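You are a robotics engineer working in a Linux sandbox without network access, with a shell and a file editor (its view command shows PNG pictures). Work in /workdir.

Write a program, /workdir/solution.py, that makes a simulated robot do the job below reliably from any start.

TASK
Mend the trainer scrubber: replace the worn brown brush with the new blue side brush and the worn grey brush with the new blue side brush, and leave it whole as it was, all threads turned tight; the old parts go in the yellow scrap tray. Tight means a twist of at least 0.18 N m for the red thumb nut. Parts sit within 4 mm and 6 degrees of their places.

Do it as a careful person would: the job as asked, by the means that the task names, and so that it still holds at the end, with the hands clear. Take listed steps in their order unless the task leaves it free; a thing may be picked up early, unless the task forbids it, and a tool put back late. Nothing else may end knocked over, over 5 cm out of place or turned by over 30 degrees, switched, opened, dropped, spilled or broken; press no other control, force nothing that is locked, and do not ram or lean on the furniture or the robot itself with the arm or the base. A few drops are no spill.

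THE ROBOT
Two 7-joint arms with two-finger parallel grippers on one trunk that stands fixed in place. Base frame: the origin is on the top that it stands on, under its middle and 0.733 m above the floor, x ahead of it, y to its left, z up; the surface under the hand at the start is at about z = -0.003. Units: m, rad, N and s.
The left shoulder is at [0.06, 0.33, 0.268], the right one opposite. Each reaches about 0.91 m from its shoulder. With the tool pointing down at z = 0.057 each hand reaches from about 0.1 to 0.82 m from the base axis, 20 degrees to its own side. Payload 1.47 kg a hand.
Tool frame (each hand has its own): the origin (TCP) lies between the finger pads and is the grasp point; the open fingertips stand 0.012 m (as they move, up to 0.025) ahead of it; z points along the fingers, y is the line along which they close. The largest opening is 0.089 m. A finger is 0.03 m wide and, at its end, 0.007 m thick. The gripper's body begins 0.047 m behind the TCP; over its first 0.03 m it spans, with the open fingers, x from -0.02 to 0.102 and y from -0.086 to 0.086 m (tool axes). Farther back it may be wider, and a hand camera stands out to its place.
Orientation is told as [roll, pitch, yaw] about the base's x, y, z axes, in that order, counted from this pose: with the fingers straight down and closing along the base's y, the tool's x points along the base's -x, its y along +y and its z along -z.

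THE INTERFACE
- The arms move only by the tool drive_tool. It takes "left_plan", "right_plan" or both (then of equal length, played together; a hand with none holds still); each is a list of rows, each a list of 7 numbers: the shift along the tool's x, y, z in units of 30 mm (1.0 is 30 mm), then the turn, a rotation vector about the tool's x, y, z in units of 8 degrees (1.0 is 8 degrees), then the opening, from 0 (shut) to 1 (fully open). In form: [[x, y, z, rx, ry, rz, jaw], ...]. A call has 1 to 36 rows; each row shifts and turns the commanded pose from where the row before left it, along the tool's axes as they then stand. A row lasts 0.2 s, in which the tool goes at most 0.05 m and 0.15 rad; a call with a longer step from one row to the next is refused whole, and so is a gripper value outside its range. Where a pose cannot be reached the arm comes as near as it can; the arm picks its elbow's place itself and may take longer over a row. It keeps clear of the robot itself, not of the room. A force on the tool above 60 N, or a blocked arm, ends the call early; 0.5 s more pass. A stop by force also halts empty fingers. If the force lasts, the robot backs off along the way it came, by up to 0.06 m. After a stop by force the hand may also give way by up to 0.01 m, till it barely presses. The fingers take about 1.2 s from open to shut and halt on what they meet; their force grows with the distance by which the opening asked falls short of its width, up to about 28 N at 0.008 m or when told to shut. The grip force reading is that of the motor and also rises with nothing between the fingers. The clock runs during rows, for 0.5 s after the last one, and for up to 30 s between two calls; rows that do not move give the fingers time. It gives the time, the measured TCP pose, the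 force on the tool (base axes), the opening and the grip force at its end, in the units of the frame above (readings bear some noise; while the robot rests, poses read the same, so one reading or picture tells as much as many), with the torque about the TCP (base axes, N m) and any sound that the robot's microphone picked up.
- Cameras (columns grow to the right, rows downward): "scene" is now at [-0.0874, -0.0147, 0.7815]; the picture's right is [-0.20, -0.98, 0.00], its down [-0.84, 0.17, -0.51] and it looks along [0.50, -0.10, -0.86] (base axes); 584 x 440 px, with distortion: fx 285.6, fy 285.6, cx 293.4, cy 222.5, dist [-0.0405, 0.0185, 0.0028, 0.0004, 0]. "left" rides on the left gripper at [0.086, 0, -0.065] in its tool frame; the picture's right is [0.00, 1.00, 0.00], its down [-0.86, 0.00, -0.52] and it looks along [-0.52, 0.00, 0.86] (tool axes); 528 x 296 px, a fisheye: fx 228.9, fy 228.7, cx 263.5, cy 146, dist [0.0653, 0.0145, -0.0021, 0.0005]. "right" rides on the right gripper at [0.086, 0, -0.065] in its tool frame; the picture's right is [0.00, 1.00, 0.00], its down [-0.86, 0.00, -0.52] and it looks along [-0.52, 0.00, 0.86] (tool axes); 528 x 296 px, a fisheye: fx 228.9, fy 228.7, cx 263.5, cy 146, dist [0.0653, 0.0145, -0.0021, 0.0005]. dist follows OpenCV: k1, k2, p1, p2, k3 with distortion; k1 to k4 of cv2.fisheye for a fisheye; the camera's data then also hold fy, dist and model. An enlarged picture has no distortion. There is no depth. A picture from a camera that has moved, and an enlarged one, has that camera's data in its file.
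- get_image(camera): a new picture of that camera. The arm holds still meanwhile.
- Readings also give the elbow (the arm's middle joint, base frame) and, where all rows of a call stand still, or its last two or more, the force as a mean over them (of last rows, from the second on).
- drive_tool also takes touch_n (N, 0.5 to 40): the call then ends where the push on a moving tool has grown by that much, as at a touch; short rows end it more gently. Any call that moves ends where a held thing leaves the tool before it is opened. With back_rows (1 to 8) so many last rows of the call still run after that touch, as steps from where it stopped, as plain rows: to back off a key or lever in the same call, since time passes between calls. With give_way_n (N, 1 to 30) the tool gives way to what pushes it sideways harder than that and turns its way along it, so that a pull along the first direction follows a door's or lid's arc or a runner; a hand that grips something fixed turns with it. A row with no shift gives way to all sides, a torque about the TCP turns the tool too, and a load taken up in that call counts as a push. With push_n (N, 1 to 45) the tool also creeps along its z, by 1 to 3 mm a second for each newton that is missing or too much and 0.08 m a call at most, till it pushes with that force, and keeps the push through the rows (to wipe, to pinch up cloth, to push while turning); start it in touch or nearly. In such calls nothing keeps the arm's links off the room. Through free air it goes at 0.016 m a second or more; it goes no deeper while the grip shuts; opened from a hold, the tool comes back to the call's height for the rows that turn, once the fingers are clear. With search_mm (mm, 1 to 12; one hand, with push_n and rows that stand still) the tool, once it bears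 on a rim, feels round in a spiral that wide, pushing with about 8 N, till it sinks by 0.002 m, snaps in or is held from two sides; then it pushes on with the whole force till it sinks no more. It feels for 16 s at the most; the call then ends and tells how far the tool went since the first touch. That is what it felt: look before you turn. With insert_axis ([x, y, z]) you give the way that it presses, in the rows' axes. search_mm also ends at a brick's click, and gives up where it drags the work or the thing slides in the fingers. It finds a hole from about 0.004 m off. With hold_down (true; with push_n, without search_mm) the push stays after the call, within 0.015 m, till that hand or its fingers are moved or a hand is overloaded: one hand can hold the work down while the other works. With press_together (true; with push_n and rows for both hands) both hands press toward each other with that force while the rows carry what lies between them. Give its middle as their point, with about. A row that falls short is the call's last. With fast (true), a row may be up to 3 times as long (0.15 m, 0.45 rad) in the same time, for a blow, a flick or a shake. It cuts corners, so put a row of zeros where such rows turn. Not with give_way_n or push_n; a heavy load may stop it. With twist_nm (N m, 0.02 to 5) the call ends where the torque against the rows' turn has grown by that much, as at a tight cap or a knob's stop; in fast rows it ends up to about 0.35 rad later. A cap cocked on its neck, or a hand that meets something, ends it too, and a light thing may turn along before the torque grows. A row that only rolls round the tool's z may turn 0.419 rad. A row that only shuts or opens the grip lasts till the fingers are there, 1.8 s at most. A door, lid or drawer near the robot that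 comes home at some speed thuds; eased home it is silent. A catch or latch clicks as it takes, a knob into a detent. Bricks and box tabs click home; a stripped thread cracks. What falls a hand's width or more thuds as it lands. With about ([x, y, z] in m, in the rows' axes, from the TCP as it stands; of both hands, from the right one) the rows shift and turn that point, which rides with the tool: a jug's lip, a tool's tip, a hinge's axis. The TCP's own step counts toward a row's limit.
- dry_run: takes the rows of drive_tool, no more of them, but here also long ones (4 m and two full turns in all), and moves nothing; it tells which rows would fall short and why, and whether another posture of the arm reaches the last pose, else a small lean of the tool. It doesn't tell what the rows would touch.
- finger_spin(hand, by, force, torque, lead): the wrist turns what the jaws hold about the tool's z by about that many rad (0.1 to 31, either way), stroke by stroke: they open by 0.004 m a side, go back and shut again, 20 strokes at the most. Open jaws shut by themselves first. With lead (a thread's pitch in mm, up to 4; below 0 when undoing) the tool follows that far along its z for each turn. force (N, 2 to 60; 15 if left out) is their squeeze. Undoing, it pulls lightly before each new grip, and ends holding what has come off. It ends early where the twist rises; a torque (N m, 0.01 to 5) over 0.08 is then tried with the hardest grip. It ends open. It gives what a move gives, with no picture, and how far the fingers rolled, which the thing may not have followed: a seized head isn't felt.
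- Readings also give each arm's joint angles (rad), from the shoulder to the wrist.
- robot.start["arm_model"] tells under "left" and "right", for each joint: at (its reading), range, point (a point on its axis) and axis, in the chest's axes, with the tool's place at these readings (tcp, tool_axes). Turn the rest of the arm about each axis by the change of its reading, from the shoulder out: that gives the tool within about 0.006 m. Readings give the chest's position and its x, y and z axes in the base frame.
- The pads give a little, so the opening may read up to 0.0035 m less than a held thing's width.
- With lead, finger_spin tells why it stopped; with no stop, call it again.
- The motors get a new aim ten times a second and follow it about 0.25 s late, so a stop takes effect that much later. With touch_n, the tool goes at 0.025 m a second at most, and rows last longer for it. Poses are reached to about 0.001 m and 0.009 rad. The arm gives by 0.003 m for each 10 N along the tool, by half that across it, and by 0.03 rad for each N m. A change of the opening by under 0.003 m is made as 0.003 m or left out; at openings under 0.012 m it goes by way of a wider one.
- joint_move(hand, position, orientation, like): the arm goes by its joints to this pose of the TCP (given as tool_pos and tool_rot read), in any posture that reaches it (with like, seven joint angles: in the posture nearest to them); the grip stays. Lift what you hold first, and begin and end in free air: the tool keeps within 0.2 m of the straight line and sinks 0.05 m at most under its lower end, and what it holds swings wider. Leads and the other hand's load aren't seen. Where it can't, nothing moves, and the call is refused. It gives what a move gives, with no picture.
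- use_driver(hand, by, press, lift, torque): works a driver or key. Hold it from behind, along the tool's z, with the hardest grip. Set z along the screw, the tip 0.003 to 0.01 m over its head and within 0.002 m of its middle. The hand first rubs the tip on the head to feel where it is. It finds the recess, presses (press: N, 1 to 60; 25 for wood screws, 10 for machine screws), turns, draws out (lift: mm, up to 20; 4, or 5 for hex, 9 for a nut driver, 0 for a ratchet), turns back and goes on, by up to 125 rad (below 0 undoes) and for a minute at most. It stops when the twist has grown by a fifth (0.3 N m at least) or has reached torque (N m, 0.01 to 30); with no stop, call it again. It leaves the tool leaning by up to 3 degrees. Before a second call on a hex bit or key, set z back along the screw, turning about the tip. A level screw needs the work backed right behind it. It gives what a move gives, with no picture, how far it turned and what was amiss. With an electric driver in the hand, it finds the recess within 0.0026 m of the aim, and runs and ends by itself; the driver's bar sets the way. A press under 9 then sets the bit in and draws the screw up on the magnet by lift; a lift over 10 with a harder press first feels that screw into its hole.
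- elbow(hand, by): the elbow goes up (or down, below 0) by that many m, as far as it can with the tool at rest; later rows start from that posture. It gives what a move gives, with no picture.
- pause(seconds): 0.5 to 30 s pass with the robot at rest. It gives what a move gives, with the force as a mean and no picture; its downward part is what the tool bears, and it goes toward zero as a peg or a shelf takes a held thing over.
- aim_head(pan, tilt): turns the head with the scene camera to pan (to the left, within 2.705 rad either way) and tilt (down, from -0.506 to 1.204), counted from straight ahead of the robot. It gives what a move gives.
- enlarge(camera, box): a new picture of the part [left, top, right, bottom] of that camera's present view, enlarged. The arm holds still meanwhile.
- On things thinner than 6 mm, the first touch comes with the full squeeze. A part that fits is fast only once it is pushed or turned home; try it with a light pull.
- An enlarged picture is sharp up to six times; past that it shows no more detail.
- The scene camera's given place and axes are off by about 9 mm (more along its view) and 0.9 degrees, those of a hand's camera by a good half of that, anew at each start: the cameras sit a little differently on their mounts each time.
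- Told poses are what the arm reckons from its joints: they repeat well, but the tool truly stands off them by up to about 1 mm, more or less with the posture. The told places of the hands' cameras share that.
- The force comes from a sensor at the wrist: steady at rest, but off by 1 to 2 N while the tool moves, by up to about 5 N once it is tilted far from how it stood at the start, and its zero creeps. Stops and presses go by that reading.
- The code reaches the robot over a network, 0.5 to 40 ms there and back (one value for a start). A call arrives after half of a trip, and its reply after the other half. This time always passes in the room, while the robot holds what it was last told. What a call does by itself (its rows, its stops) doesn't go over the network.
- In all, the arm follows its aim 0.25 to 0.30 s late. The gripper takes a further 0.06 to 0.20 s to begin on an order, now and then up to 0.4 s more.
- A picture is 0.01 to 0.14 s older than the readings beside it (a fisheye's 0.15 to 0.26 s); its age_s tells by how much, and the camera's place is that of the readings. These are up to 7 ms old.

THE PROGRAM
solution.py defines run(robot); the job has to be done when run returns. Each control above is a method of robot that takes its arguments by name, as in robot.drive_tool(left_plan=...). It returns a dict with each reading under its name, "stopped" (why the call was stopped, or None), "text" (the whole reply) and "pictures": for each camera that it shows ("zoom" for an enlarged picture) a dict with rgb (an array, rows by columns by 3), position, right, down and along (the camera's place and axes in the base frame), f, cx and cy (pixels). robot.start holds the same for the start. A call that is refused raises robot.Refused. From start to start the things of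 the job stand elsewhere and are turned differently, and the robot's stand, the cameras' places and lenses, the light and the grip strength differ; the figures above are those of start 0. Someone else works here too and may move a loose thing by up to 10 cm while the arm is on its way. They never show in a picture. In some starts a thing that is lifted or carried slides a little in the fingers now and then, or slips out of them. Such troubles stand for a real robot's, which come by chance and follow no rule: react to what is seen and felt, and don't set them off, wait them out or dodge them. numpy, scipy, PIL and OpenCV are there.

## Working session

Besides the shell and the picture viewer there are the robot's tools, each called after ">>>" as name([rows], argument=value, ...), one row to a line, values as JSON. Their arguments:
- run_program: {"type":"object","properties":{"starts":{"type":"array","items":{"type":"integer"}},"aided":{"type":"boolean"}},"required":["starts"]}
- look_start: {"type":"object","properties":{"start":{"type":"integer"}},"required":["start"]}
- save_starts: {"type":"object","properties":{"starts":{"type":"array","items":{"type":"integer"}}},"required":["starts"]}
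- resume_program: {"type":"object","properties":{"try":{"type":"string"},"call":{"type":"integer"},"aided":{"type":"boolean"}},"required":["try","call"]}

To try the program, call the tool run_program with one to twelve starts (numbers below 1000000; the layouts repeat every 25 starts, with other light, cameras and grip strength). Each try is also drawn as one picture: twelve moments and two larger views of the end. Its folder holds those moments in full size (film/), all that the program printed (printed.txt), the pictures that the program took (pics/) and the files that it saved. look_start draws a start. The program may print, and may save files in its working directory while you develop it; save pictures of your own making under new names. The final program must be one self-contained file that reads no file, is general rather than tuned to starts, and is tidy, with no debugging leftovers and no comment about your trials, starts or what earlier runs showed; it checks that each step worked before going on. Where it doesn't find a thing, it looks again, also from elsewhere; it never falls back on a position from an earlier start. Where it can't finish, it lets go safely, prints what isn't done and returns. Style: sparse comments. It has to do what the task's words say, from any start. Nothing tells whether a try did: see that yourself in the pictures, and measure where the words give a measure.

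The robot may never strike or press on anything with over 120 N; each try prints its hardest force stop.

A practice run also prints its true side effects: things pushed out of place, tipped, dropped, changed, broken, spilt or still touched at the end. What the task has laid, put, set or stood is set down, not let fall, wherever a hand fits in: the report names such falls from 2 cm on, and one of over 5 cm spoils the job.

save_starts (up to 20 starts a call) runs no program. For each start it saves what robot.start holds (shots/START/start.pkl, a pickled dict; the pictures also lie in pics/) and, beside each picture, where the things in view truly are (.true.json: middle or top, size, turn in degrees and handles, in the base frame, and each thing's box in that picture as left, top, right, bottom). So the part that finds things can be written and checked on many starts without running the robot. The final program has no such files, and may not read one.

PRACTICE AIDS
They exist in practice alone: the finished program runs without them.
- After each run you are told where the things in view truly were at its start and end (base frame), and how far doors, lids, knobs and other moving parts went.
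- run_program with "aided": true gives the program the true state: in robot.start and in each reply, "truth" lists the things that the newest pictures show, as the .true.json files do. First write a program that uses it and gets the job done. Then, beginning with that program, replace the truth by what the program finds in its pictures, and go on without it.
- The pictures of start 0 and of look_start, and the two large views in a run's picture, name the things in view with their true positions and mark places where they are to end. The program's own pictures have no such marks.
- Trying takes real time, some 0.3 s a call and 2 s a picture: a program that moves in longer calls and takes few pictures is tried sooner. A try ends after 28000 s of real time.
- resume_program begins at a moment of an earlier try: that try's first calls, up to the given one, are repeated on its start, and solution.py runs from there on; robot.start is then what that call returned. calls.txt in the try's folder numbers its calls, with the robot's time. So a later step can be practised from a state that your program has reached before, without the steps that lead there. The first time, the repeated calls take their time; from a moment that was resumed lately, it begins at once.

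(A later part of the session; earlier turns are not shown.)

View /workdir/pics/all0.png

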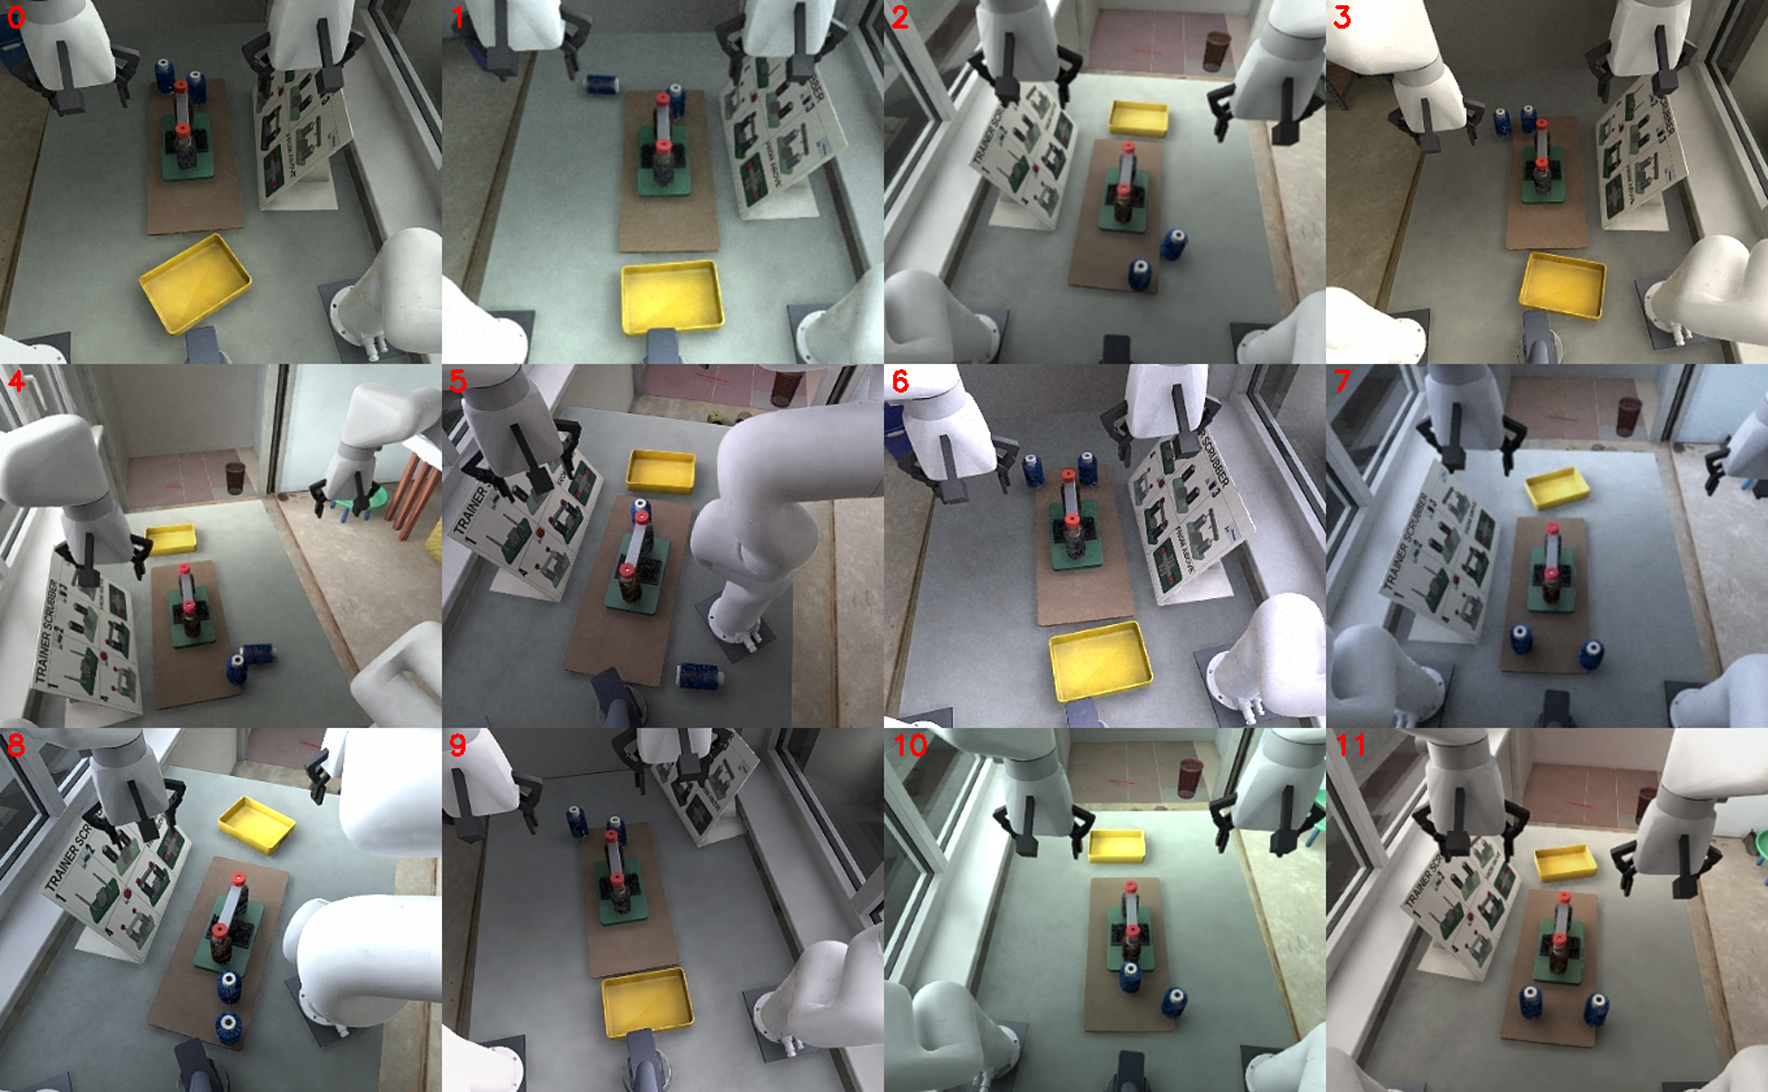

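View /workdir/pics/all1.png

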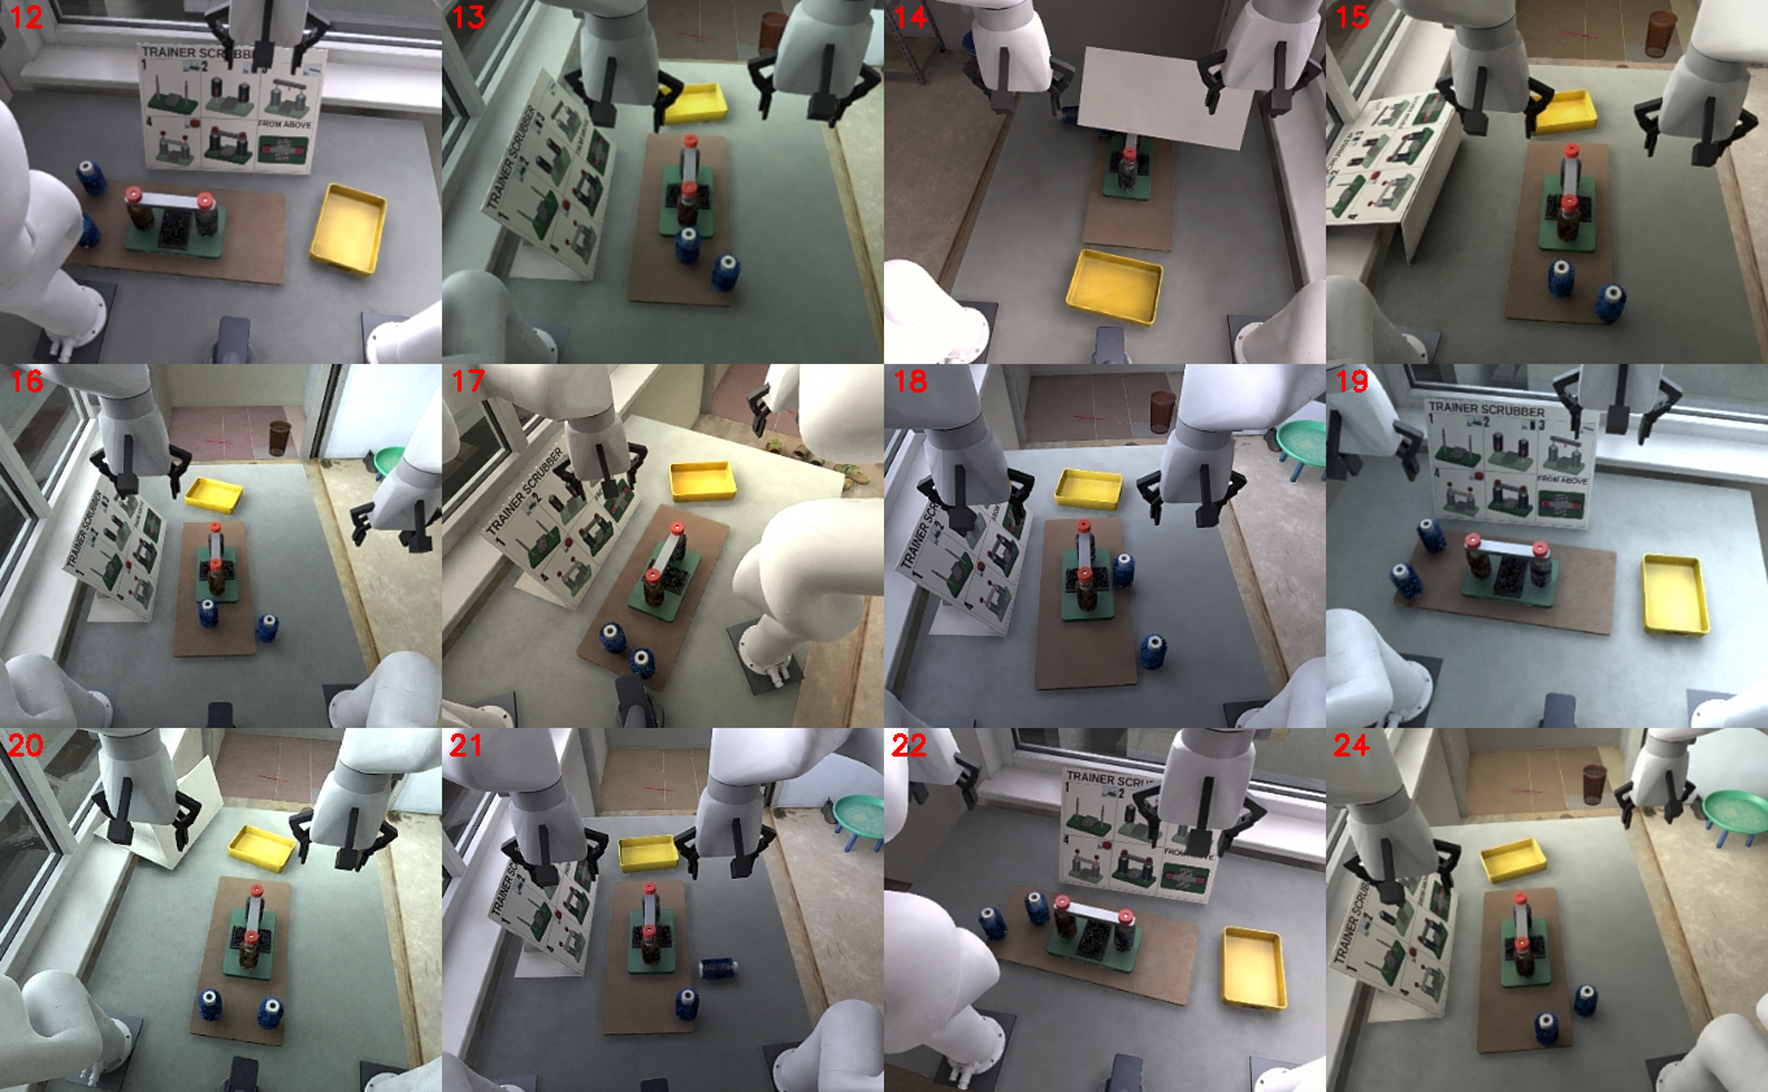

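```bash
cd /workdir && cat > solution.py <<'E'
import numpy as np
def run(robot):
    print([a for a in dir(robot) if not a.startswith('_')])
    for t in robot.start['truth'] if isinstance(robot.start['truth'],list) else [robot.start['truth']]: print(t)
    for box in ([200,80,345,190],[225,185,310,250],[165,170,235,245],[360,195,440,275],[205,95,275,145],[270,95,340,145],[205,135,275,185],[270,135,340,185]):
        r=robot.enlarge(camera='scene',box=box)
        print(r.keys(), {k:(v if k!='rgb' else v.shape) for k,v in r['pictures']['zoom'].items()})
    print(r['text'])
    r=robot.drive_tool(left_plan=[[0,0,0,0,0,0,1]])
    print(r['text']); print(r.keys(), r['pictures'].keys())
    r=robot.dry_run(left_plan=[[0,0,30,0,0,0,1]])
    print(r)
    r=robot.dry_run(left_plan=[[0,0,1,0,0,0,1]])
    print(r)
E
```

```text
(no output)
```

>>> run_program(starts=[19], aided=true)

```text
start 19: the program ran to its end; ended at 1 s after 11 calls; force stops 0; side effects: none; picture: runs/004_start19/film.png
truly, at the start (base frame, m): trainer scrubber base middle [0.35, 0.147, 0.086], turned -92.0 degrees; silver tie bar middle [0.35, 0.147, 0.14], turned -92.0 degrees; blue side brush middle [0.288, 0.376, 0.062], turned -173.0 degrees; blue side brush middle [0.419, 0.356, 0.062], turned -20.0 degrees; red thumb nut middle [0.352, 0.219, 0.156], turned -92.0 degrees; red thumb nut middle [0.348, 0.075, 0.158], turned -102.0 degrees; worn brown brush middle [0.352, 0.219, 0.08], turned -92.0 degrees; worn grey brush middle [0.348, 0.075, 0.08], turned -92.0 degrees; scrap tray top [0.355, -0.239, 0.004], turned -88.0 degrees; scrubber work board middle [0.36, 0.157, 0.006], turned -92.0 degrees; scrubber leaflet middle [0.625, 0.187, 0.132], turned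 -89.0 degrees
truly, at the end (base frame, m): trainer scrubber base middle [0.35, 0.147, 0.086], turned -92.0 degrees; silver tie bar middle [0.35, 0.147, 0.14], turned -92.0 degrees; blue side brush middle [0.288, 0.376, 0.062], turned -173.0 degrees; blue side brush middle [0.419, 0.356, 0.062], turned -20.0 degrees; red thumb nut middle [0.352, 0.219, 0.156], turned -92.0 degrees; red thumb nut middle [0.348, 0.075, 0.158], turned -102.0 degrees; worn brown brush middle [0.352, 0.219, 0.08], turned -92.0 degrees; worn grey brush middle [0.348, 0.075, 0.08], turned -92.0 degrees; scrap tray top [0.355, -0.239, 0.004], turned -88.0 degrees; scrubber work board middle [0.36, 0.157, 0.006], turned -92.0 degrees; scrubber leaflet middle [0.625, 0.187, 0.132], turned -89.0 degrees
: 'red thumb nut', 'centre': [0.348, 0.075, 0.158], 'size': [0.032, 0.032, 0.017], 'yaw': -102.0, 'tilt': 0, 'foot_top_z': [0.149, 0.166]}, {'name': 'worn brown brush', 'centre': [0.352, 0.219, 0.08], 'size': [0.05, 0.05, 0.101], 'yaw': -92.0, 'tilt': 0, 'foot_top_z': [0.03, 0.131]}, {'name': 'worn grey brush', 'centre': [0.348, 0.075, 0.08], 'size': [0.05, 0.05, 0.101], 'yaw': -92.0, 'tilt': 0, 'foot_top_z': [0.03, 0.131]}, {'name': 'scrap tray', 'top': [0.355, -0.239, 0.004], 'size': [0.134, 0.194], 'yaw': -88.0}, {'name': 'scrubber work board', 'centre': [0.36, 0.157, 0.006], 'size': [0.52, 0.23, 0.012], 'yaw': -92.0, 'tilt': 0, 'foot_top_z': [0.0, 0.012]}, {'name': 'scrubber leaflet', 'centre': [0.625, 0.187, 0.132], 'size': [0.42, 0.193, 0.265], 'yaw': -89.0, 'tilt': 0, 'foot_top_z': [0.0, 0.265]}], 'pictures': {}}
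{'stopped': None, 'text': 'every row is in reach', 'every row is in reach': '', 'truth': [{'name': 'trainer scrubber base', 'centre': [0.35, 0.147, 0.086], 'size': [0.22, 0.13, 0.149], 'yaw': -92.0, 'tilt': 0, 'foot_top_z': [0.012, 0.161]}, {'name': 'silver tie bar', 'centre': [0.35, 0.147, 0.14], 'size': [0.184, 0.026, 0.015], 'yaw': -92.0, 'tilt': 0, 'foot_top_z': [0.133, 0.148]}, {'name': 'blue side brush', 'centre': [0.288, 0.376, 0.062], 'size': [0.056, 0.056, 0.101], 'yaw': -173.0, 'tilt': 0, 'foot_top_z': [0.012, 0.113]}, {'name': 'blue side brush', 'centre': [0.419, 0.356, 0.062], 'size': [0.056, 0.056, 0.101], 'yaw': -20.0, 'tilt': 0, 'foot_top_z': [0.012, 0.113]}, {'name': 'red thumb nut', 'centre': [0.352, 0.219, 0.156], 'size': [0.032, 0.032, 0.017], 'yaw': -92.0, 'tilt': 0, 'foot_top_z': [0.148, 0.165]}, {'name': 'red thumb nut', 'centre': [0.348, 0.075, 0.158], 'size': [0.032, 0.032, 0.017], 'yaw': -102.0, 'tilt': 0, 'foot_top_z': [0.149, 0.166]}, {'name': 'worn brown brush', 'centre': [0.352, 0.219, 0.08], 'size': [0.05, 0.05, 0.101], 'yaw': -92.0, 'tilt': 0, 'foot_top_z': [0.03, 0.131]}, {'name': 'worn grey brush', 'centre': [0.348, 0.075, 0.08], 'size': [0.05, 0.05, 0.101], 'yaw': -92.0, 'tilt': 0, 'foot_top_z': [0.03, 0.131]}, {'name': 'scrap tray', 'top': [0.355, -0.239, 0.004], 'size': [0.134, 0.194], 'yaw': -88.0}, {'name': 'scrubber work board', 'centre': [0.36, 0.157, 0.006], 'size': [0.52, 0.23, 0.012], 'yaw': -92.0, 'tilt': 0, 'foot_top_z': [0.0, 0.012]}, {'name': 'scrubber leaflet', 'centre': [0.625, 0.187, 0.132], 'size': [0.42, 0.193, 0.265], 'yaw': -89.0, 'tilt': 0, 'foot_top_z': [0.0, 0.265]}], 'pictures': {}}
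```

```bash
cd /workdir && ls runs/004_start19 runs/004_start19/pics; cut -c1-700 runs/004_start19/printed.txt; cat runs/004_start19/calls.txt
```

```text
runs/004_start19:
calls.txt
film
film.png
pics
printed.txt
solution.py

runs/004_start19/pics:
000_left.json
000_left.png
000_right.json
000_right.png
000_scene.json
000_scene.png
001_zoom.json
001_zoom.png
002_zoom.json
002_zoom.png
003_zoom.json
003_zoom.png
004_zoom.json
004_zoom.png
005_zoom.json
005_zoom.png
006_zoom.json
006_zoom.png
007_zoom.json
007_zoom.png
008_zoom.json
008_zoom.png
['Refused', 'start']
{'name': 'trainer scrubber base', 'centre': [0.35, 0.147, 0.086], 'size': [0.22, 0.13, 0.149], 'yaw': -92.0, 'tilt': 0, 'foot_top_z': [0.012, 0.161]}
{'name': 'silver tie bar', 'centre': [0.35, 0.147, 0.14], 'size': [0.184, 0.026, 0.015], 'yaw': -92.0, 'tilt': 0, 'foot_top_z': [0.133, 0.148]}
{'name': 'blue side brush', 'centre': [0.288, 0.376, 0.062], 'size': [0.056, 0.056, 0.101], 'yaw': -173.0, 'tilt': 0, 'foot_top_z': [0.012, 0.113]}
{'name': 'blue side brush', 'centre': [0.419, 0.356, 0.062], 'size': [0.056, 0.056, 0.101], 'yaw': -20.0, 'tilt': 0, 'foot_top_z': [0.012, 0.113]}
{'name': 'red thumb nut', 'centre': [0.352, 0.219, 0.156], 'size': [0.032, 0.032, 0.017], 'yaw': -92.0, 'tilt': 0, 'foot_top_z': [0.148, 0.165]}
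{'name': 'red thumb nut', 'centre': [0.348, 0.075, 0.158], 'size': [0.032, 0.032, 0.017], 'yaw': -102.0, 'tilt': 0, 'foot_top_z': [0.149, 0.166]}
{'name': 'worn brown brush', 'centre': [0.352, 0.219, 0.08], 'size': [0.05, 0.05, 0.101], 'yaw': -92.0, 'tilt': 0, 'foot_top_z': [0.03, 0.131]}
{'name': 'worn grey brush', 'centre': [0.348, 0.075, 0.08], 'size': [0.05, 0.05, 0.101], 'yaw': -92.0, 'tilt': 0, 'foot_top_z': [0.03, 0.131]}
{'name': 'scrap tray', 'top': [0.355, -0.239, 0.004], 'size': [0.134, 0.194], 'yaw': -88.0}
{'name': 'scrubber work board', 'centre': [0.36, 0.157, 0.006], 'size': [0.52, 0.23, 0.012], 'yaw': -92.0, 'tilt': 0, 'foot_top_z': [0.0, 0.012]}
{'name': 'scrubber leaflet', 'centre': [0.625, 0.187, 0.132], 'size': [0.42, 0.193, 0.265], 'yaw': -89.0, 'tilt': 0, 'foot_top_z': [0.0, 0.265]}
dict_keys(['stopped', 'text', '3.93 times; it has an f, cx and cy of its own', 'truth', 'pictures']) {'position': array([-0.0851,  0.0094,  0.7828]), 'right': array([ 0.1238, -0.9923,  0.    ]), 'down': array([-0.8434, -0.1052, -0.5269]), 'along': array([ 0.5228,  0.0652, -0.8499]), 'f': 1082.2, 'cx': 375.8, 'cy': 570.5, 'age_s': 0.045, 'rgb': (443, 584, 3)}
dict_keys(['stopped', 'text', '6.79 times; it has an f, cx and cy of its own', 'truth', 'pictures']) {'position': array([-0.0851,  0.0094,  0.7828]), 'right': array([ 0.1238, -0.9923,  0.    ]), 'down': array([-0.8434, -0.1052, -0.5269]), 'along': array([ 0.5228,  0.0652, -0.8499]), 'f': 1870.2, 'cx': 468.7, 'cy': 256.0, 'age_s': 0.021, 'rgb': (443, 584, 3)}
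dict_keys(['stopped', 'text', '5.85 times; it has an f, cx and cy of its own', 'truth', 'pictures']) {'position': array([-0.0851,  0.0094,  0.7828]), 'right': array([ 0.1238, -0.9923,  0.    ]), 'down': array([-0.8434, -0.1052, -0.5269]), 'along': array([ 0.5228,  0.0652, -0.8499]), 'f': 1610.2, 'cx': 842.4, 'cy': 311.2, 'age_s': 0.021, 'rgb': (443, 584, 3)}
dict_keys(['stopped', 'text', '5.48 times; it has an f, cx and cy of its own', 'truth', 'pictures']) {'position': array([-0.0851,  0.0094,  0.7828]), 'right': array([ 0.1239, -0.9923,  0.    ]), 'down': array([-0.8434, -0.1053, -0.5269]), 'along': array([ 0.5228,  0.0653, -0.8499]), 'f': 1510.1, 'cx': -297.2, 'cy': 153.4, 'age_s': 0.041, 'rgb': (443, 584, 3)}
dict_keys(['stopped', 'text', '8.20 times; it has an f, cx and cy of its own', 'truth', 'pictures']) {'position': array([-0.0851,  0.0094,  0.7828]), 'right': array([ 0.1239, -0.9923,  0.    ]), 'down': array([-0.8434, -0.1053, -0.5269]), 'along': array([ 0.5228,  0.0653, -0.8499]), 'f': 2258.1, 'cx': 735.4, 'cy': 1072.0, 'age_s': 0.041, 'rgb': (443, 584, 3)}
dict_keys(['stopped', 'text', '8.26 times; it has an f, cx and cy of its own', 'truth', 'pictures']) {'position': array([-0.0851,  0.0094,  0.7828]), 'right': array([ 0.1239, -0.9923,  0.    ]), 'down': array([-0.8434, -0.1053, -0.5269]), 'along': array([ 0.5228,  0.0653, -0.8499]), 'f': 2274.2, 'cx': 195.2, 'cy': 1076.3, 'age_s': 0.028, 'rgb': (443, 584, 3)}
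dict_keys(['stopped', 'text', '8.24 times; it has an f, cx and cy of its own', 'truth', 'pictures']) {'position': array([-0.0851,  0.0094,  0.7828]), 'right': array([ 0.1239, -0.9923,  0.    ]), 'down': array([-0.8434, -0.1053, -0.5269]), 'along': array([ 0.5228,  0.0653, -0.8499]), 'f': 2268.8, 'cx': 735.4, 'cy': 740.9, 'age_s': 0.038, 'rgb': (443, 584, 3)}
dict_keys(['stopped', 'text', '8.29 times; it has an f, cx and cy of its own', 'truth', 'pictures']) {'position': array([-0.0851,  0.0094,  0.7828]), 'right': array([ 0.1239, -0.9923,  0.    ]), 'down': array([-0.8434, -0.1053, -0.5269]), 'along': array([ 0.5228,  0.0653, -0.8499]), 'f': 2282.3, 'cx': 195.2, 'cy': 742.3, 'age_s': 0.038, 'rgb': (443, 584, 3)}
8.29 times; it has an f, cx and cy of its own
clock: 0.8
left_tool_pos: [0.3307, 0.3245, 0.3694]
left_tool_rot: [-0.002, -0.002, 0.002]
left_contact_force: [-0.1, -0.1, 0.0]
left_mean force: [0.0, -0.01, 0.01]
left_ft_torque: [0.01, -0.02, 0.0]
left_gripper_width: 0.0888
left_grip_force: 0.0
left_joint angles: [0.923, -0.86, -0.508, 2.203, -0.38, 1.719, -2.625]
left_elbow: [-0.0359, 0.499, 0.494]
right_tool_pos: [0.3906, -0.0282, 0.4274]
right_tool_rot: [0.0, 0.0, 0.0]
right_contact_force: [-0.1, 0.1, 0.1]
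right_mean force: [-0.02, 0.0, 0.0]
right_ft_torque: [-0.01, -0.02, 0.0]
right_gripper_width: 0.0888
right_grip_force: 0.1
right_joint angles: [0.621, -0.049, 0.113, 1.52, 0.005, 1.669, -2.405]
right_elbow: [0.0868, -0.3032, 0.563]
left joints allow a turn about the tool's z of: [1.571, -6.283]
chest position: [0.0003, -0.0, 0.2679]
chest axes: [[1.0, 0.0, 0.0], [0.0, 1.0, 0.0], [0.0, 0.0, 1.0]]
head pan, tilt: [0.124, 1.016]
dict_keys(['stopped', 'text', 'clock', 'left_tool_pos', 'left_tool_rot', 'left_contact_force', 'left_mean force', 'left_ft_torque', 'left_gripper_width', 'left_grip_force', 'left_joint angles', 'left_elbow', 'right_tool_pos', 'right_tool_rot', 'right_contact_force', 'right_mean force', 'right_ft_torque', 'right_gripper_width', 'right_grip_force', 'right_joint angles', 'right_elbow', "left joints allow a turn about the tool's z of", 'chest position', 'chest axes', 'head pan, tilt', 'truth', 'pictures']) dict_keys([])
{'stopped': None, 'text': 'left hand would fall short: row 1 (row 1: joint 2, 3 at its end (1 is at the shoulder); short by 0.032 m and 0.0 rad; no clear posture reaches the last pose from here)', 'left hand would fall short': 'row 1 (row 1: joint 2, 3 at its end (1 is at the shoulder); short by 0.032 m and 0.0 rad; no clear posture reaches the last pose from here)', 'truth': [{'name': 'trainer scrubber base', 'centre': [0.35, 0.147, 0.086], 'size': [0.22, 0.13, 0.149], 'yaw': -92.0, 'tilt': 0, 'foot_top_z': [0.012, 0.161]}, {'name': 'silver tie bar', 'centre': [0.35, 0.147, 0.14], 'size': [0.184, 0.026, 0.015], 'yaw': -92.0, 'tilt': 0, 'foot_top_z': [0.133, 0.148]}, {'name': 'blue side brus
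{'stopped': None, 'text': 'every row is in reach', 'every row is in reach': '', 'truth': [{'name': 'trainer scrubber base', 'centre': [0.35, 0.147, 0.086], 'size': [0.22, 0.13, 0.149], 'yaw': -92.0, 'tilt': 0, 'foot_top_z': [0.012, 0.161]}, {'name': 'silver tie bar', 'centre': [0.35, 0.147, 0.14], 'size': [0.184, 0.026, 0.015], 'yaw': -92.0, 'tilt': 0, 'foot_top_z': [0.133, 0.148]}, {'name': 'blue side brush', 'centre': [0.288, 0.376, 0.062], 'size': [0.056, 0.056, 0.101], 'yaw': -173.0, 'tilt': 0, 'foot_top_z': [0.012, 0.113]}, {'name': 'blue side brush', 'centre': [0.419, 0.356, 0.062], 'size': [0.056, 0.056, 0.101], 'yaw': -20.0, 'tilt': 0, 'foot_top_z': [0.012, 0.113]}, {'name': 'red thu
1 0.0 s enlarge
2 0.0 s enlarge
3 0.0 s enlarge
4 0.1 s enlarge
5 0.1 s enlarge
6 0.1 s enlarge
7 0.1 s enlarge
8 0.1 s enlarge
9 0.8 s drive_tool
10 0.8 s dry_run
11 0.8 s dry_run
```

```bash
cd /workdir && cat > mont.py <<'E'
import sys,cv2,numpy as np
# usage: mont.py out cols scale files...
out,cols,sc=sys.argv[1],int(sys.argv[2]),float(sys.argv[3])
fs=sys.argv[4:]
ims=[cv2.imread(f) for f in fs]
ims=[cv2.resize(i,None,fx=sc,fy=sc,interpolation=cv2.INTER_AREA if sc<1 else cv2.INTER_CUBIC) for i in ims]
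H=max(i.shape[0] for i in ims);W=max(i.shape[1] for i in ims)
rows=(len(ims)+cols-1)//cols
M=np.zeros((rows*H,cols*W,3),np.uint8)
for k,(i,f) in enumerate(zip(ims,fs)):
    p=f.split('/')
    cv2.putText(i,(p[1][4:] if p[0]=='runs' else '')+' '+p[-1][:-4],(3,14),0,0.45,(0,255,255),1)
    M[(k//cols)*H:(k//cols)*H+i.shape[0],(k%cols)*W:(k%cols)*W+i.shape[1]]=i
cv2.imwrite(out,M)
E
python3 mont.py pics/m.png 3 1 runs/004_start19/pics/*zoom.png
```

```text
(no output)
```

View /workdir/pics/m.png

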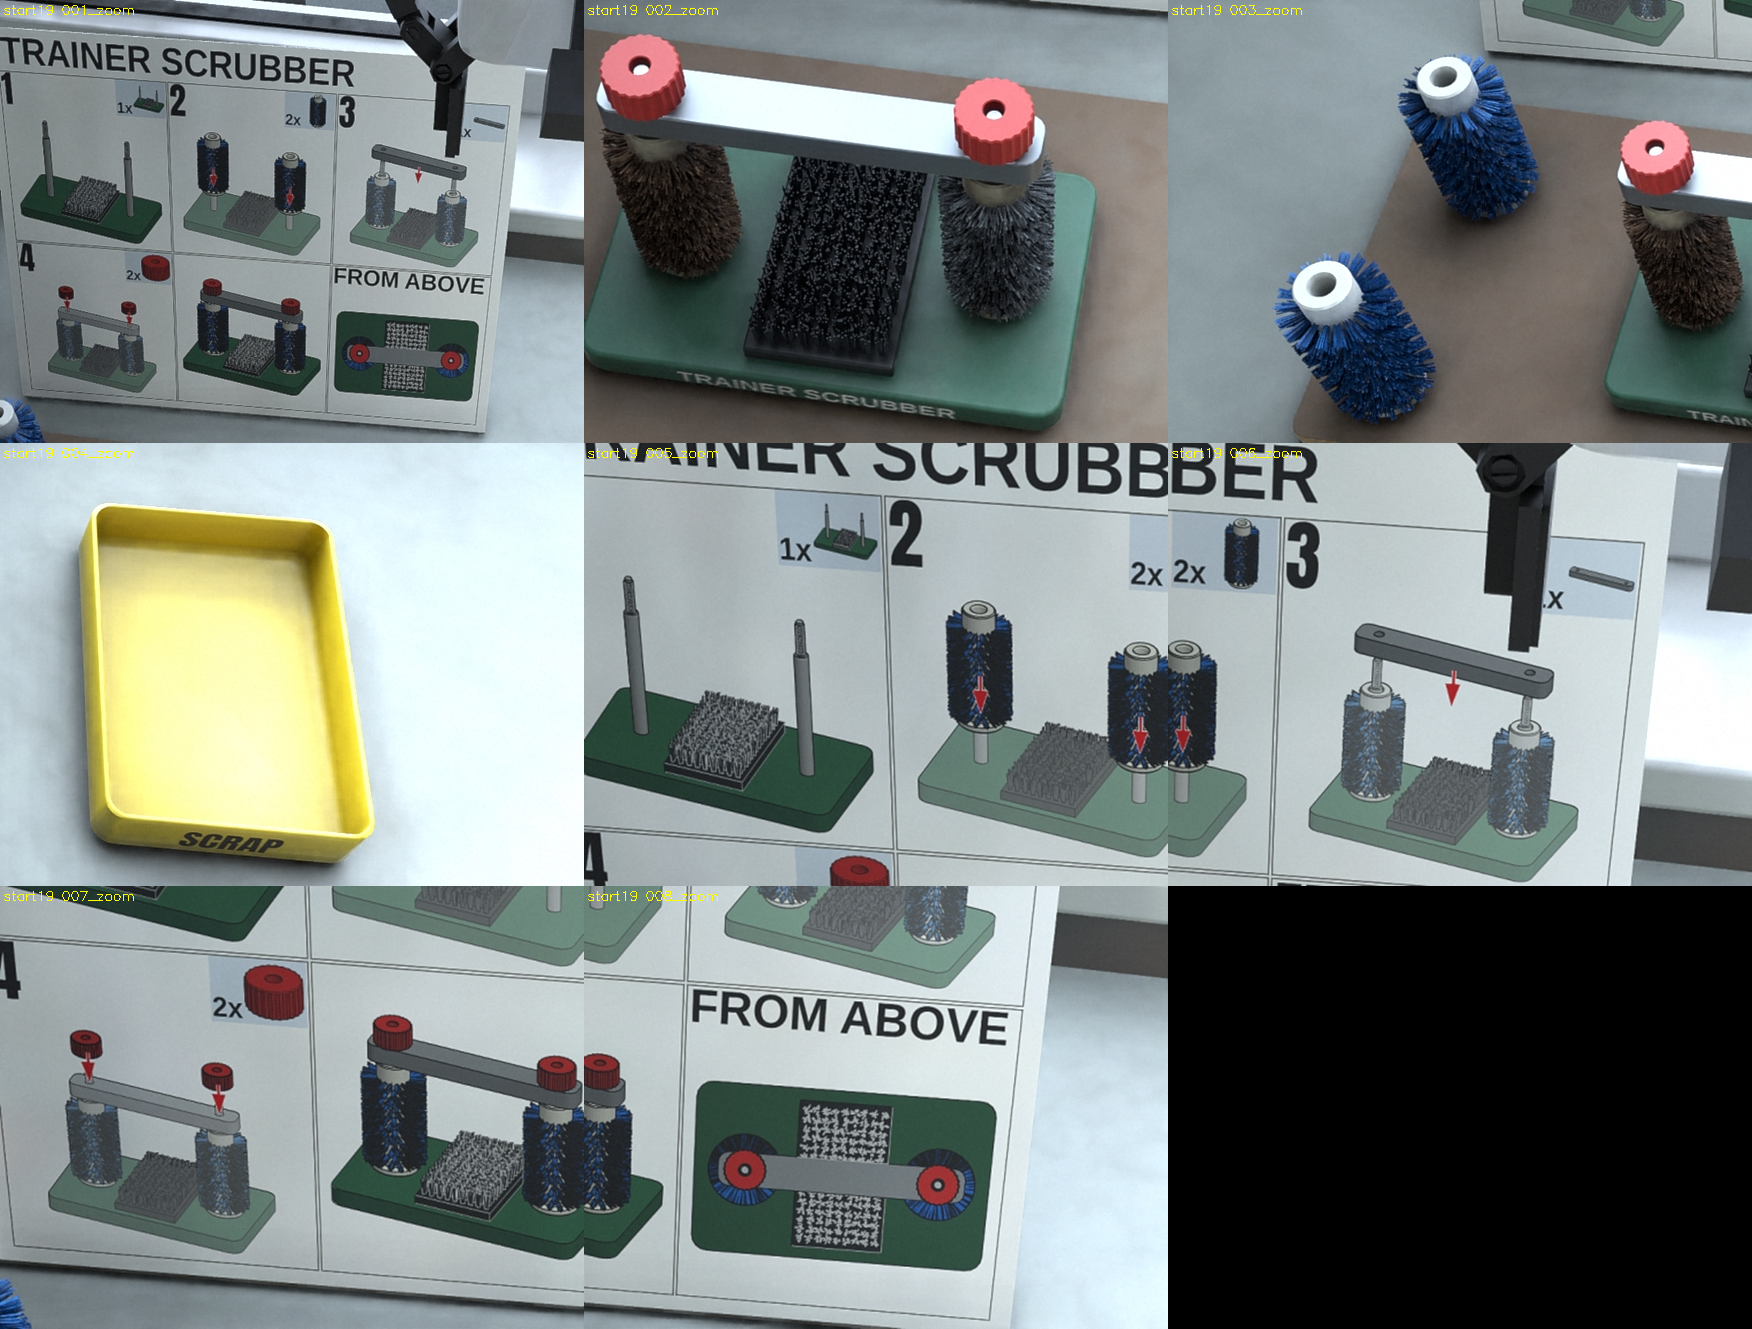

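```bash
mkdir -p /workdir/exp && cd /workdir && cat > exp/lib0.py <<'E'
import numpy as np, cv2, time
from scipy.spatial.transform import Rotation as Rot
np.set_printoptions(precision=4,suppress=True,linewidth=160)
DOWN=np.diag([-1.,1,-1])
def yawR(y,tilt=0.): return Rot.from_euler('z',y).as_matrix()@Rot.from_euler('y',tilt).as_matrix()@DOWN
class A:
    def __init__(s,robot,h):
        s.r=robot;s.h=h;s.st=robot.start
        if h+'_tool_pos' not in s.st: s.st=robot.pause(seconds=0.5)
        s.jaw=1.0 if s.st[h+'_grip_force']<5 else 0.0
        if s.jaw: s.jaw=min(1,s.w/0.0888)
    @property
    def p(s): return np.array(s.st[s.h+'_tool_pos'])
    @property
    def R(s): return Rot.from_euler('xyz',s.st[s.h+'_tool_rot']).as_matrix()@DOWN
    @property
    def w(s): return s.st[s.h+'_gripper_width']
    def show(s,tag=''):
        st=s.st;h=s.h
        extra=[l for l in st['text'].split('\n') if not l.startswith(('left_','right_','chest','head','clock'))]
        print(tag,'t',st['clock'],'p',st[h+'_tool_pos'],'r',st[h+'_tool_rot'],'F',st.get(h+'_mean force',st[h+'_contact_force']),'T',st[h+'_ft_torque'],'w',s.w,'g',st[h+'_grip_force'],'j7',st[h+'_joint angles'][6],'stop',st['stopped'],extra)
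    def rows(s,rows,**k):
        s.st=s.r.drive_tool(**{s.h+'_plan':[[float(v) for v in r] for r in rows]},**k); return s.st
    def move(s,p=None,R=None,jaw=None,step=0.04,rstep=0.14,still=0,**k):
        p0,R0=s.p,s.R
        p=p0 if p is None else np.array(p,float); R=R0 if R is None else R
        if jaw is not None: s.jaw=jaw
        rv=Rot.from_matrix(R0.T@R).as_rotvec()
        n=int(max(1,np.ceil(np.linalg.norm(p-p0)/step),np.ceil(np.linalg.norm(rv)/rstep)))
        rows=[]
        for i in range(n):
            Ri=R0@Rot.from_rotvec(rv*i/n).as_matrix()
            rows.append(list(Ri.T@(p-p0)/n/0.03)+list(np.degrees(rv)/n/8)+[s.jaw])
        rows+=[[0]*6+[s.jaw]]*still
        for i in range(0,len(rows),36):
            s.rows(rows[i:i+36],**k)
            if s.st['stopped']: break
        return s.st
    def grip(s,jaw,n=1,**k):
        s.jaw=jaw; return s.rows([[0]*6+[jaw]]*n,**k)
    def spin(s,**k):
        s.st=s.r.finger_spin(hand=s.h,**k); return s.st
def things(r,name): return [t for t in r['truth'] if t['name']==name]
def tr(r,*names):
    for t in r['truth']:
        if any(n in t['name'] for n in names): print('   truth',t['name'],t.get('centre'),t['yaw'],t.get('tilt'))
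E
cat > exp/e1.py <<'E'
def run(robot):
    a=A(robot,'left')
    nuts=sorted(things(robot.start,'red thumb nut'),key=lambda t:-t['centre'][1])
    c=np.array(nuts[0]['centre'])
    t0=time.time()
    a.move(c+[0,0,0.15],yawR(0.6)); a.show('above')
    robot.get_image(camera='left')
    a.move(c+[0,0,0.05],yawR(0.6),jaw=0.6); a.show('above')
    robot.get_image(camera='left')
    r=robot.enlarge(camera='left',box=[163,130,363,242])
    a.move(c+[0,0,0.012],yawR(0.6),jaw=0.5); a.show('at')
    r=robot.enlarge(camera='scene',box=[215,150,295,220])
    a.grip(0.0); a.show('grip')
    a.grip(0.0,3); a.show('grip')
    r=robot.enlarge(camera='scene',box=[215,150,295,220])
    robot.get_image(camera='left')
    r=robot.enlarge(camera='left',box=[163,180,363,292])
    for i in range(6):
        a.spin(by=-6.28*(1 if i<2 else 3),lead=-1.5,force=20); a.show('spin')
        r=robot.get_image(camera='left'); tr(r,'nut','base')
        if a.st['left_grip_force']>5: break
    r=robot.enlarge(camera='scene',box=[215,150,295,220])
    print(time.time()-t0)
E
cat exp/lib0.py exp/e1.py > solution.py
```

```text
(no output)
```

>>> run_program(starts=[19], aided=true)

```text
start 19: the program ran to its end; ended at 195 s after 21 calls; force stops 0; side effects: sc nut1 is still touched; picture: runs/005_start19/film.png
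truly, at the start (base frame, m): trainer scrubber base middle [0.35, 0.147, 0.086], turned -92.0 degrees; silver tie bar middle [0.35, 0.147, 0.14], turned -92.0 degrees; blue side brush middle [0.288, 0.376, 0.062], turned -173.0 degrees; blue side brush middle [0.419, 0.356, 0.062], turned -20.0 degrees; red thumb nut middle [0.352, 0.219, 0.156], turned -92.0 degrees; red thumb nut middle [0.348, 0.075, 0.158], turned -102.0 degrees; worn brown brush middle [0.352, 0.219, 0.08], turned -92.0 degrees; worn grey brush middle [0.348, 0.075, 0.08], turned -92.0 degrees; scrap tray top [0.355, -0.239, 0.004], turned -88.0 degrees; scrubber work board middle [0.36, 0.157, 0.006], turned -92.0 degrees; scrubber leaflet middle [0.625, 0.187, 0.132], turned -89.0 degrees
truly, at the end (base frame, m): trainer scrubber base middle [0.35, 0.147, 0.086], turned -92.0 degrees; silver tie bar middle [0.35, 0.147, 0.14], turned -91.0 degrees; blue side brush middle [0.288, 0.376, 0.062], turned -173.0 degrees; blue side brush middle [0.419, 0.356, 0.062], turned -20.0 degrees; red thumb nut middle [0.352, 0.22, 0.169], turned 45.0 degrees; red thumb nut middle [0.348, 0.075, 0.158], turned -102.0 degrees; worn brown brush middle [0.352, 0.219, 0.08], turned -92.0 degrees; worn grey brush middle [0.348, 0.075, 0.08], turned -92.0 degrees; scrap tray top [0.355, -0.239, 0.004], turned -88.0 degrees; scrubber work board middle [0.36, 0.157, 0.006], turned -92.0 degrees; scrubber leaflet middle [0.625, 0.187, 0.132], turned -89.0 degrees
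.005, -0.002, 0.601] F [0.6, 0.3, 0.2] T [-0.05, 0.08, 0.0] w 0.0888 g 0.1 j7 -1.958 stop None ["left joints allow a turn about the tool's z of: [2.269, -6.283]"]
above t 2.7 p [0.352, 0.2184, 0.2066] r [-0.004, 0.003, 0.6] F [0.0, 0.2, 0.0] T [-0.03, 0.01, 0.01] w 0.0528 g 0.1 j7 -1.96 stop None ["left joints allow a turn about the tool's z of: [1.92, -5.934]"]
at t 3.9 p [0.3526, 0.2177, 0.171] r [-0.014, -0.002, 0.599] F [-1.0, -1.4, 7.4] T [-0.23, -0.03, -0.03] w 0.0449 g 1.4 j7 -1.965 stop None ["left joints allow a turn about the tool's z of: [1.745, -5.934]"]
grip t 5.5 p [0.3525, 0.2188, 0.1731] r [-0.002, 0.0, 0.602] F [-4.07, 0.91, 11.48] T [0.1, 0.12, 0.0] w 0.0317 g 22.0 j7 -1.962 stop None ["left joints allow a turn about the tool's z of: [1.745, -5.934]"]
grip t 6.6 p [0.3525, 0.2188, 0.1731] r [-0.002, 0.0, 0.602] F [-5.1, 1.33, 12.75] T [0.14, 0.11, 0.02] w 0.0317 g 22.2 j7 -1.962 stop None ["left joints allow a turn about the tool's z of: [1.745, -5.934]"]
spin t 30.9 p [0.3526, 0.219, 0.1747] r [0.0, -0.002, -2.545] F [-0.04, 0.15, 0.3] T [0.0, -0.02, -0.01] w 0.048 g 0.0 j7 0.873 stop None ['fingers rolled: -6.283', 'strokes: 3']
   truth trainer scrubber base [0.35, 0.147, 0.086] -92.0 0
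   truth red thumb nut [0.352, 0.219, 0.158] -92.0 0
   truth red thumb nut [0.348, 0.075, 0.158] -102.0 0
spin t 67.9 p [0.3524, 0.2193, 0.1756] r [0.0, -0.012, -2.552] F [0.3, -0.1, 0.09] T [0.04, 0.06, -0.01] w 0.048 g 0.0 j7 0.841 stop None ['fingers rolled: -6.283', 'strokes: 4']
   truth trainer scrubber base [0.35, 0.147, 0.086] -92.0 0
   truth red thumb nut [0.352, 0.219, 0.159] -93.0 0
   truth red thumb nut [0.348, 0.075, 0.158] -102.0 0
spin t 134.7 p [0.3531, 0.2191, 0.179] r [0.004, -0.007, -0.101] F [-0.03, -0.05, 0.26] T [0.02, -0.03, -0.02] w 0.0475 g 0.0 j7 3.002 stop None ['fingers rolled: -15.01', 'strokes: 6']
   truth trainer scrubber base [0.35, 0.147, 0.086] -92.0 0
   truth red thumb nut [0.352, 0.219, 0.162] 46.0 0
   truth red thumb nut [0.348, 0.075, 0.158] -102.0 0
spin t 195.0 p [0.3521, 0.2197, 0.1868] r [-0.004, 0.002, -0.101] F [-0.2, -0.1, -0.3] T [0.02, -0.03, -0.01] w 0.0317 g 21.5 j7 2.948 stop it has come off its thread and is still held ['fingers rolled: -12.566', 'strokes: 5', 'stopped: it has come off its thread and is still held']
   truth trainer scrubber base [0.35, 0.147, 0.086] -92.0 0
   truth red thumb nut [0.352, 0.22, 0.169] 45.0 0
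   truth red thumb nut [0.348, 0.075, 0.158] -102.0 0
265.49733328819275
```

```bash
cd /workdir; d=$(ls -d runs/* | tail -1); cat $d/printed.txt; python3 mont.py pics/m.png 3 1 $(ls $d/pics/*.png | tail -n +4)
```

```text
above t 1.5 p [0.3518, 0.2192, 0.3057] r [0.005, -0.002, 0.601] F [0.6, 0.3, 0.2] T [-0.05, 0.08, 0.0] w 0.0888 g 0.1 j7 -1.958 stop None ["left joints allow a turn about the tool's z of: [2.269, -6.283]"]
above t 2.7 p [0.352, 0.2184, 0.2066] r [-0.004, 0.003, 0.6] F [0.0, 0.2, 0.0] T [-0.03, 0.01, 0.01] w 0.0528 g 0.1 j7 -1.96 stop None ["left joints allow a turn about the tool's z of: [1.92, -5.934]"]
at t 3.9 p [0.3526, 0.2177, 0.171] r [-0.014, -0.002, 0.599] F [-1.0, -1.4, 7.4] T [-0.23, -0.03, -0.03] w 0.0449 g 1.4 j7 -1.965 stop None ["left joints allow a turn about the tool's z of: [1.745, -5.934]"]
grip t 5.5 p [0.3525, 0.2188, 0.1731] r [-0.002, 0.0, 0.602] F [-4.07, 0.91, 11.48] T [0.1, 0.12, 0.0] w 0.0317 g 22.0 j7 -1.962 stop None ["left joints allow a turn about the tool's z of: [1.745, -5.934]"]
grip t 6.6 p [0.3525, 0.2188, 0.1731] r [-0.002, 0.0, 0.602] F [-5.1, 1.33, 12.75] T [0.14, 0.11, 0.02] w 0.0317 g 22.2 j7 -1.962 stop None ["left joints allow a turn about the tool's z of: [1.745, -5.934]"]
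spin t 30.9 p [0.3526, 0.219, 0.1747] r [0.0, -0.002, -2.545] F [-0.04, 0.15, 0.3] T [0.0, -0.02, -0.01] w 0.048 g 0.0 j7 0.873 stop None ['fingers rolled: -6.283', 'strokes: 3']
   truth trainer scrubber base [0.35, 0.147, 0.086] -92.0 0
   truth red thumb nut [0.352, 0.219, 0.158] -92.0 0
   truth red thumb nut [0.348, 0.075, 0.158] -102.0 0
spin t 67.9 p [0.3524, 0.2193, 0.1756] r [0.0, -0.012, -2.552] F [0.3, -0.1, 0.09] T [0.04, 0.06, -0.01] w 0.048 g 0.0 j7 0.841 stop None ['fingers rolled: -6.283', 'strokes: 4']
   truth trainer scrubber base [0.35, 0.147, 0.086] -92.0 0
   truth red thumb nut [0.352, 0.219, 0.159] -93.0 0
   truth red thumb nut [0.348, 0.075, 0.158] -102.0 0
spin t 134.7 p [0.3531, 0.2191, 0.179] r [0.004, -0.007, -0.101] F [-0.03, -0.05, 0.26] T [0.02, -0.03, -0.02] w 0.0475 g 0.0 j7 3.002 stop None ['fingers rolled: -15.01', 'strokes: 6']
   truth trainer scrubber base [0.35, 0.147, 0.086] -92.0 0
   truth red thumb nut [0.352, 0.219, 0.162] 46.0 0
   truth red thumb nut [0.348, 0.075, 0.158] -102.0 0
spin t 195.0 p [0.3521, 0.2197, 0.1868] r [-0.004, 0.002, -0.101] F [-0.2, -0.1, -0.3] T [0.02, -0.03, -0.01] w 0.0317 g 21.5 j7 2.948 stop it has come off its thread and is still held ['fingers rolled: -12.566', 'strokes: 5', 'stopped: it has come off its thread and is still held']
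   truth trainer scrubber base [0.35, 0.147, 0.086] -92.0 0
   truth red thumb nut [0.352, 0.22, 0.169] 45.0 0
   truth red thumb nut [0.348, 0.075, 0.158] -102.0 0
265.49733328819275
```

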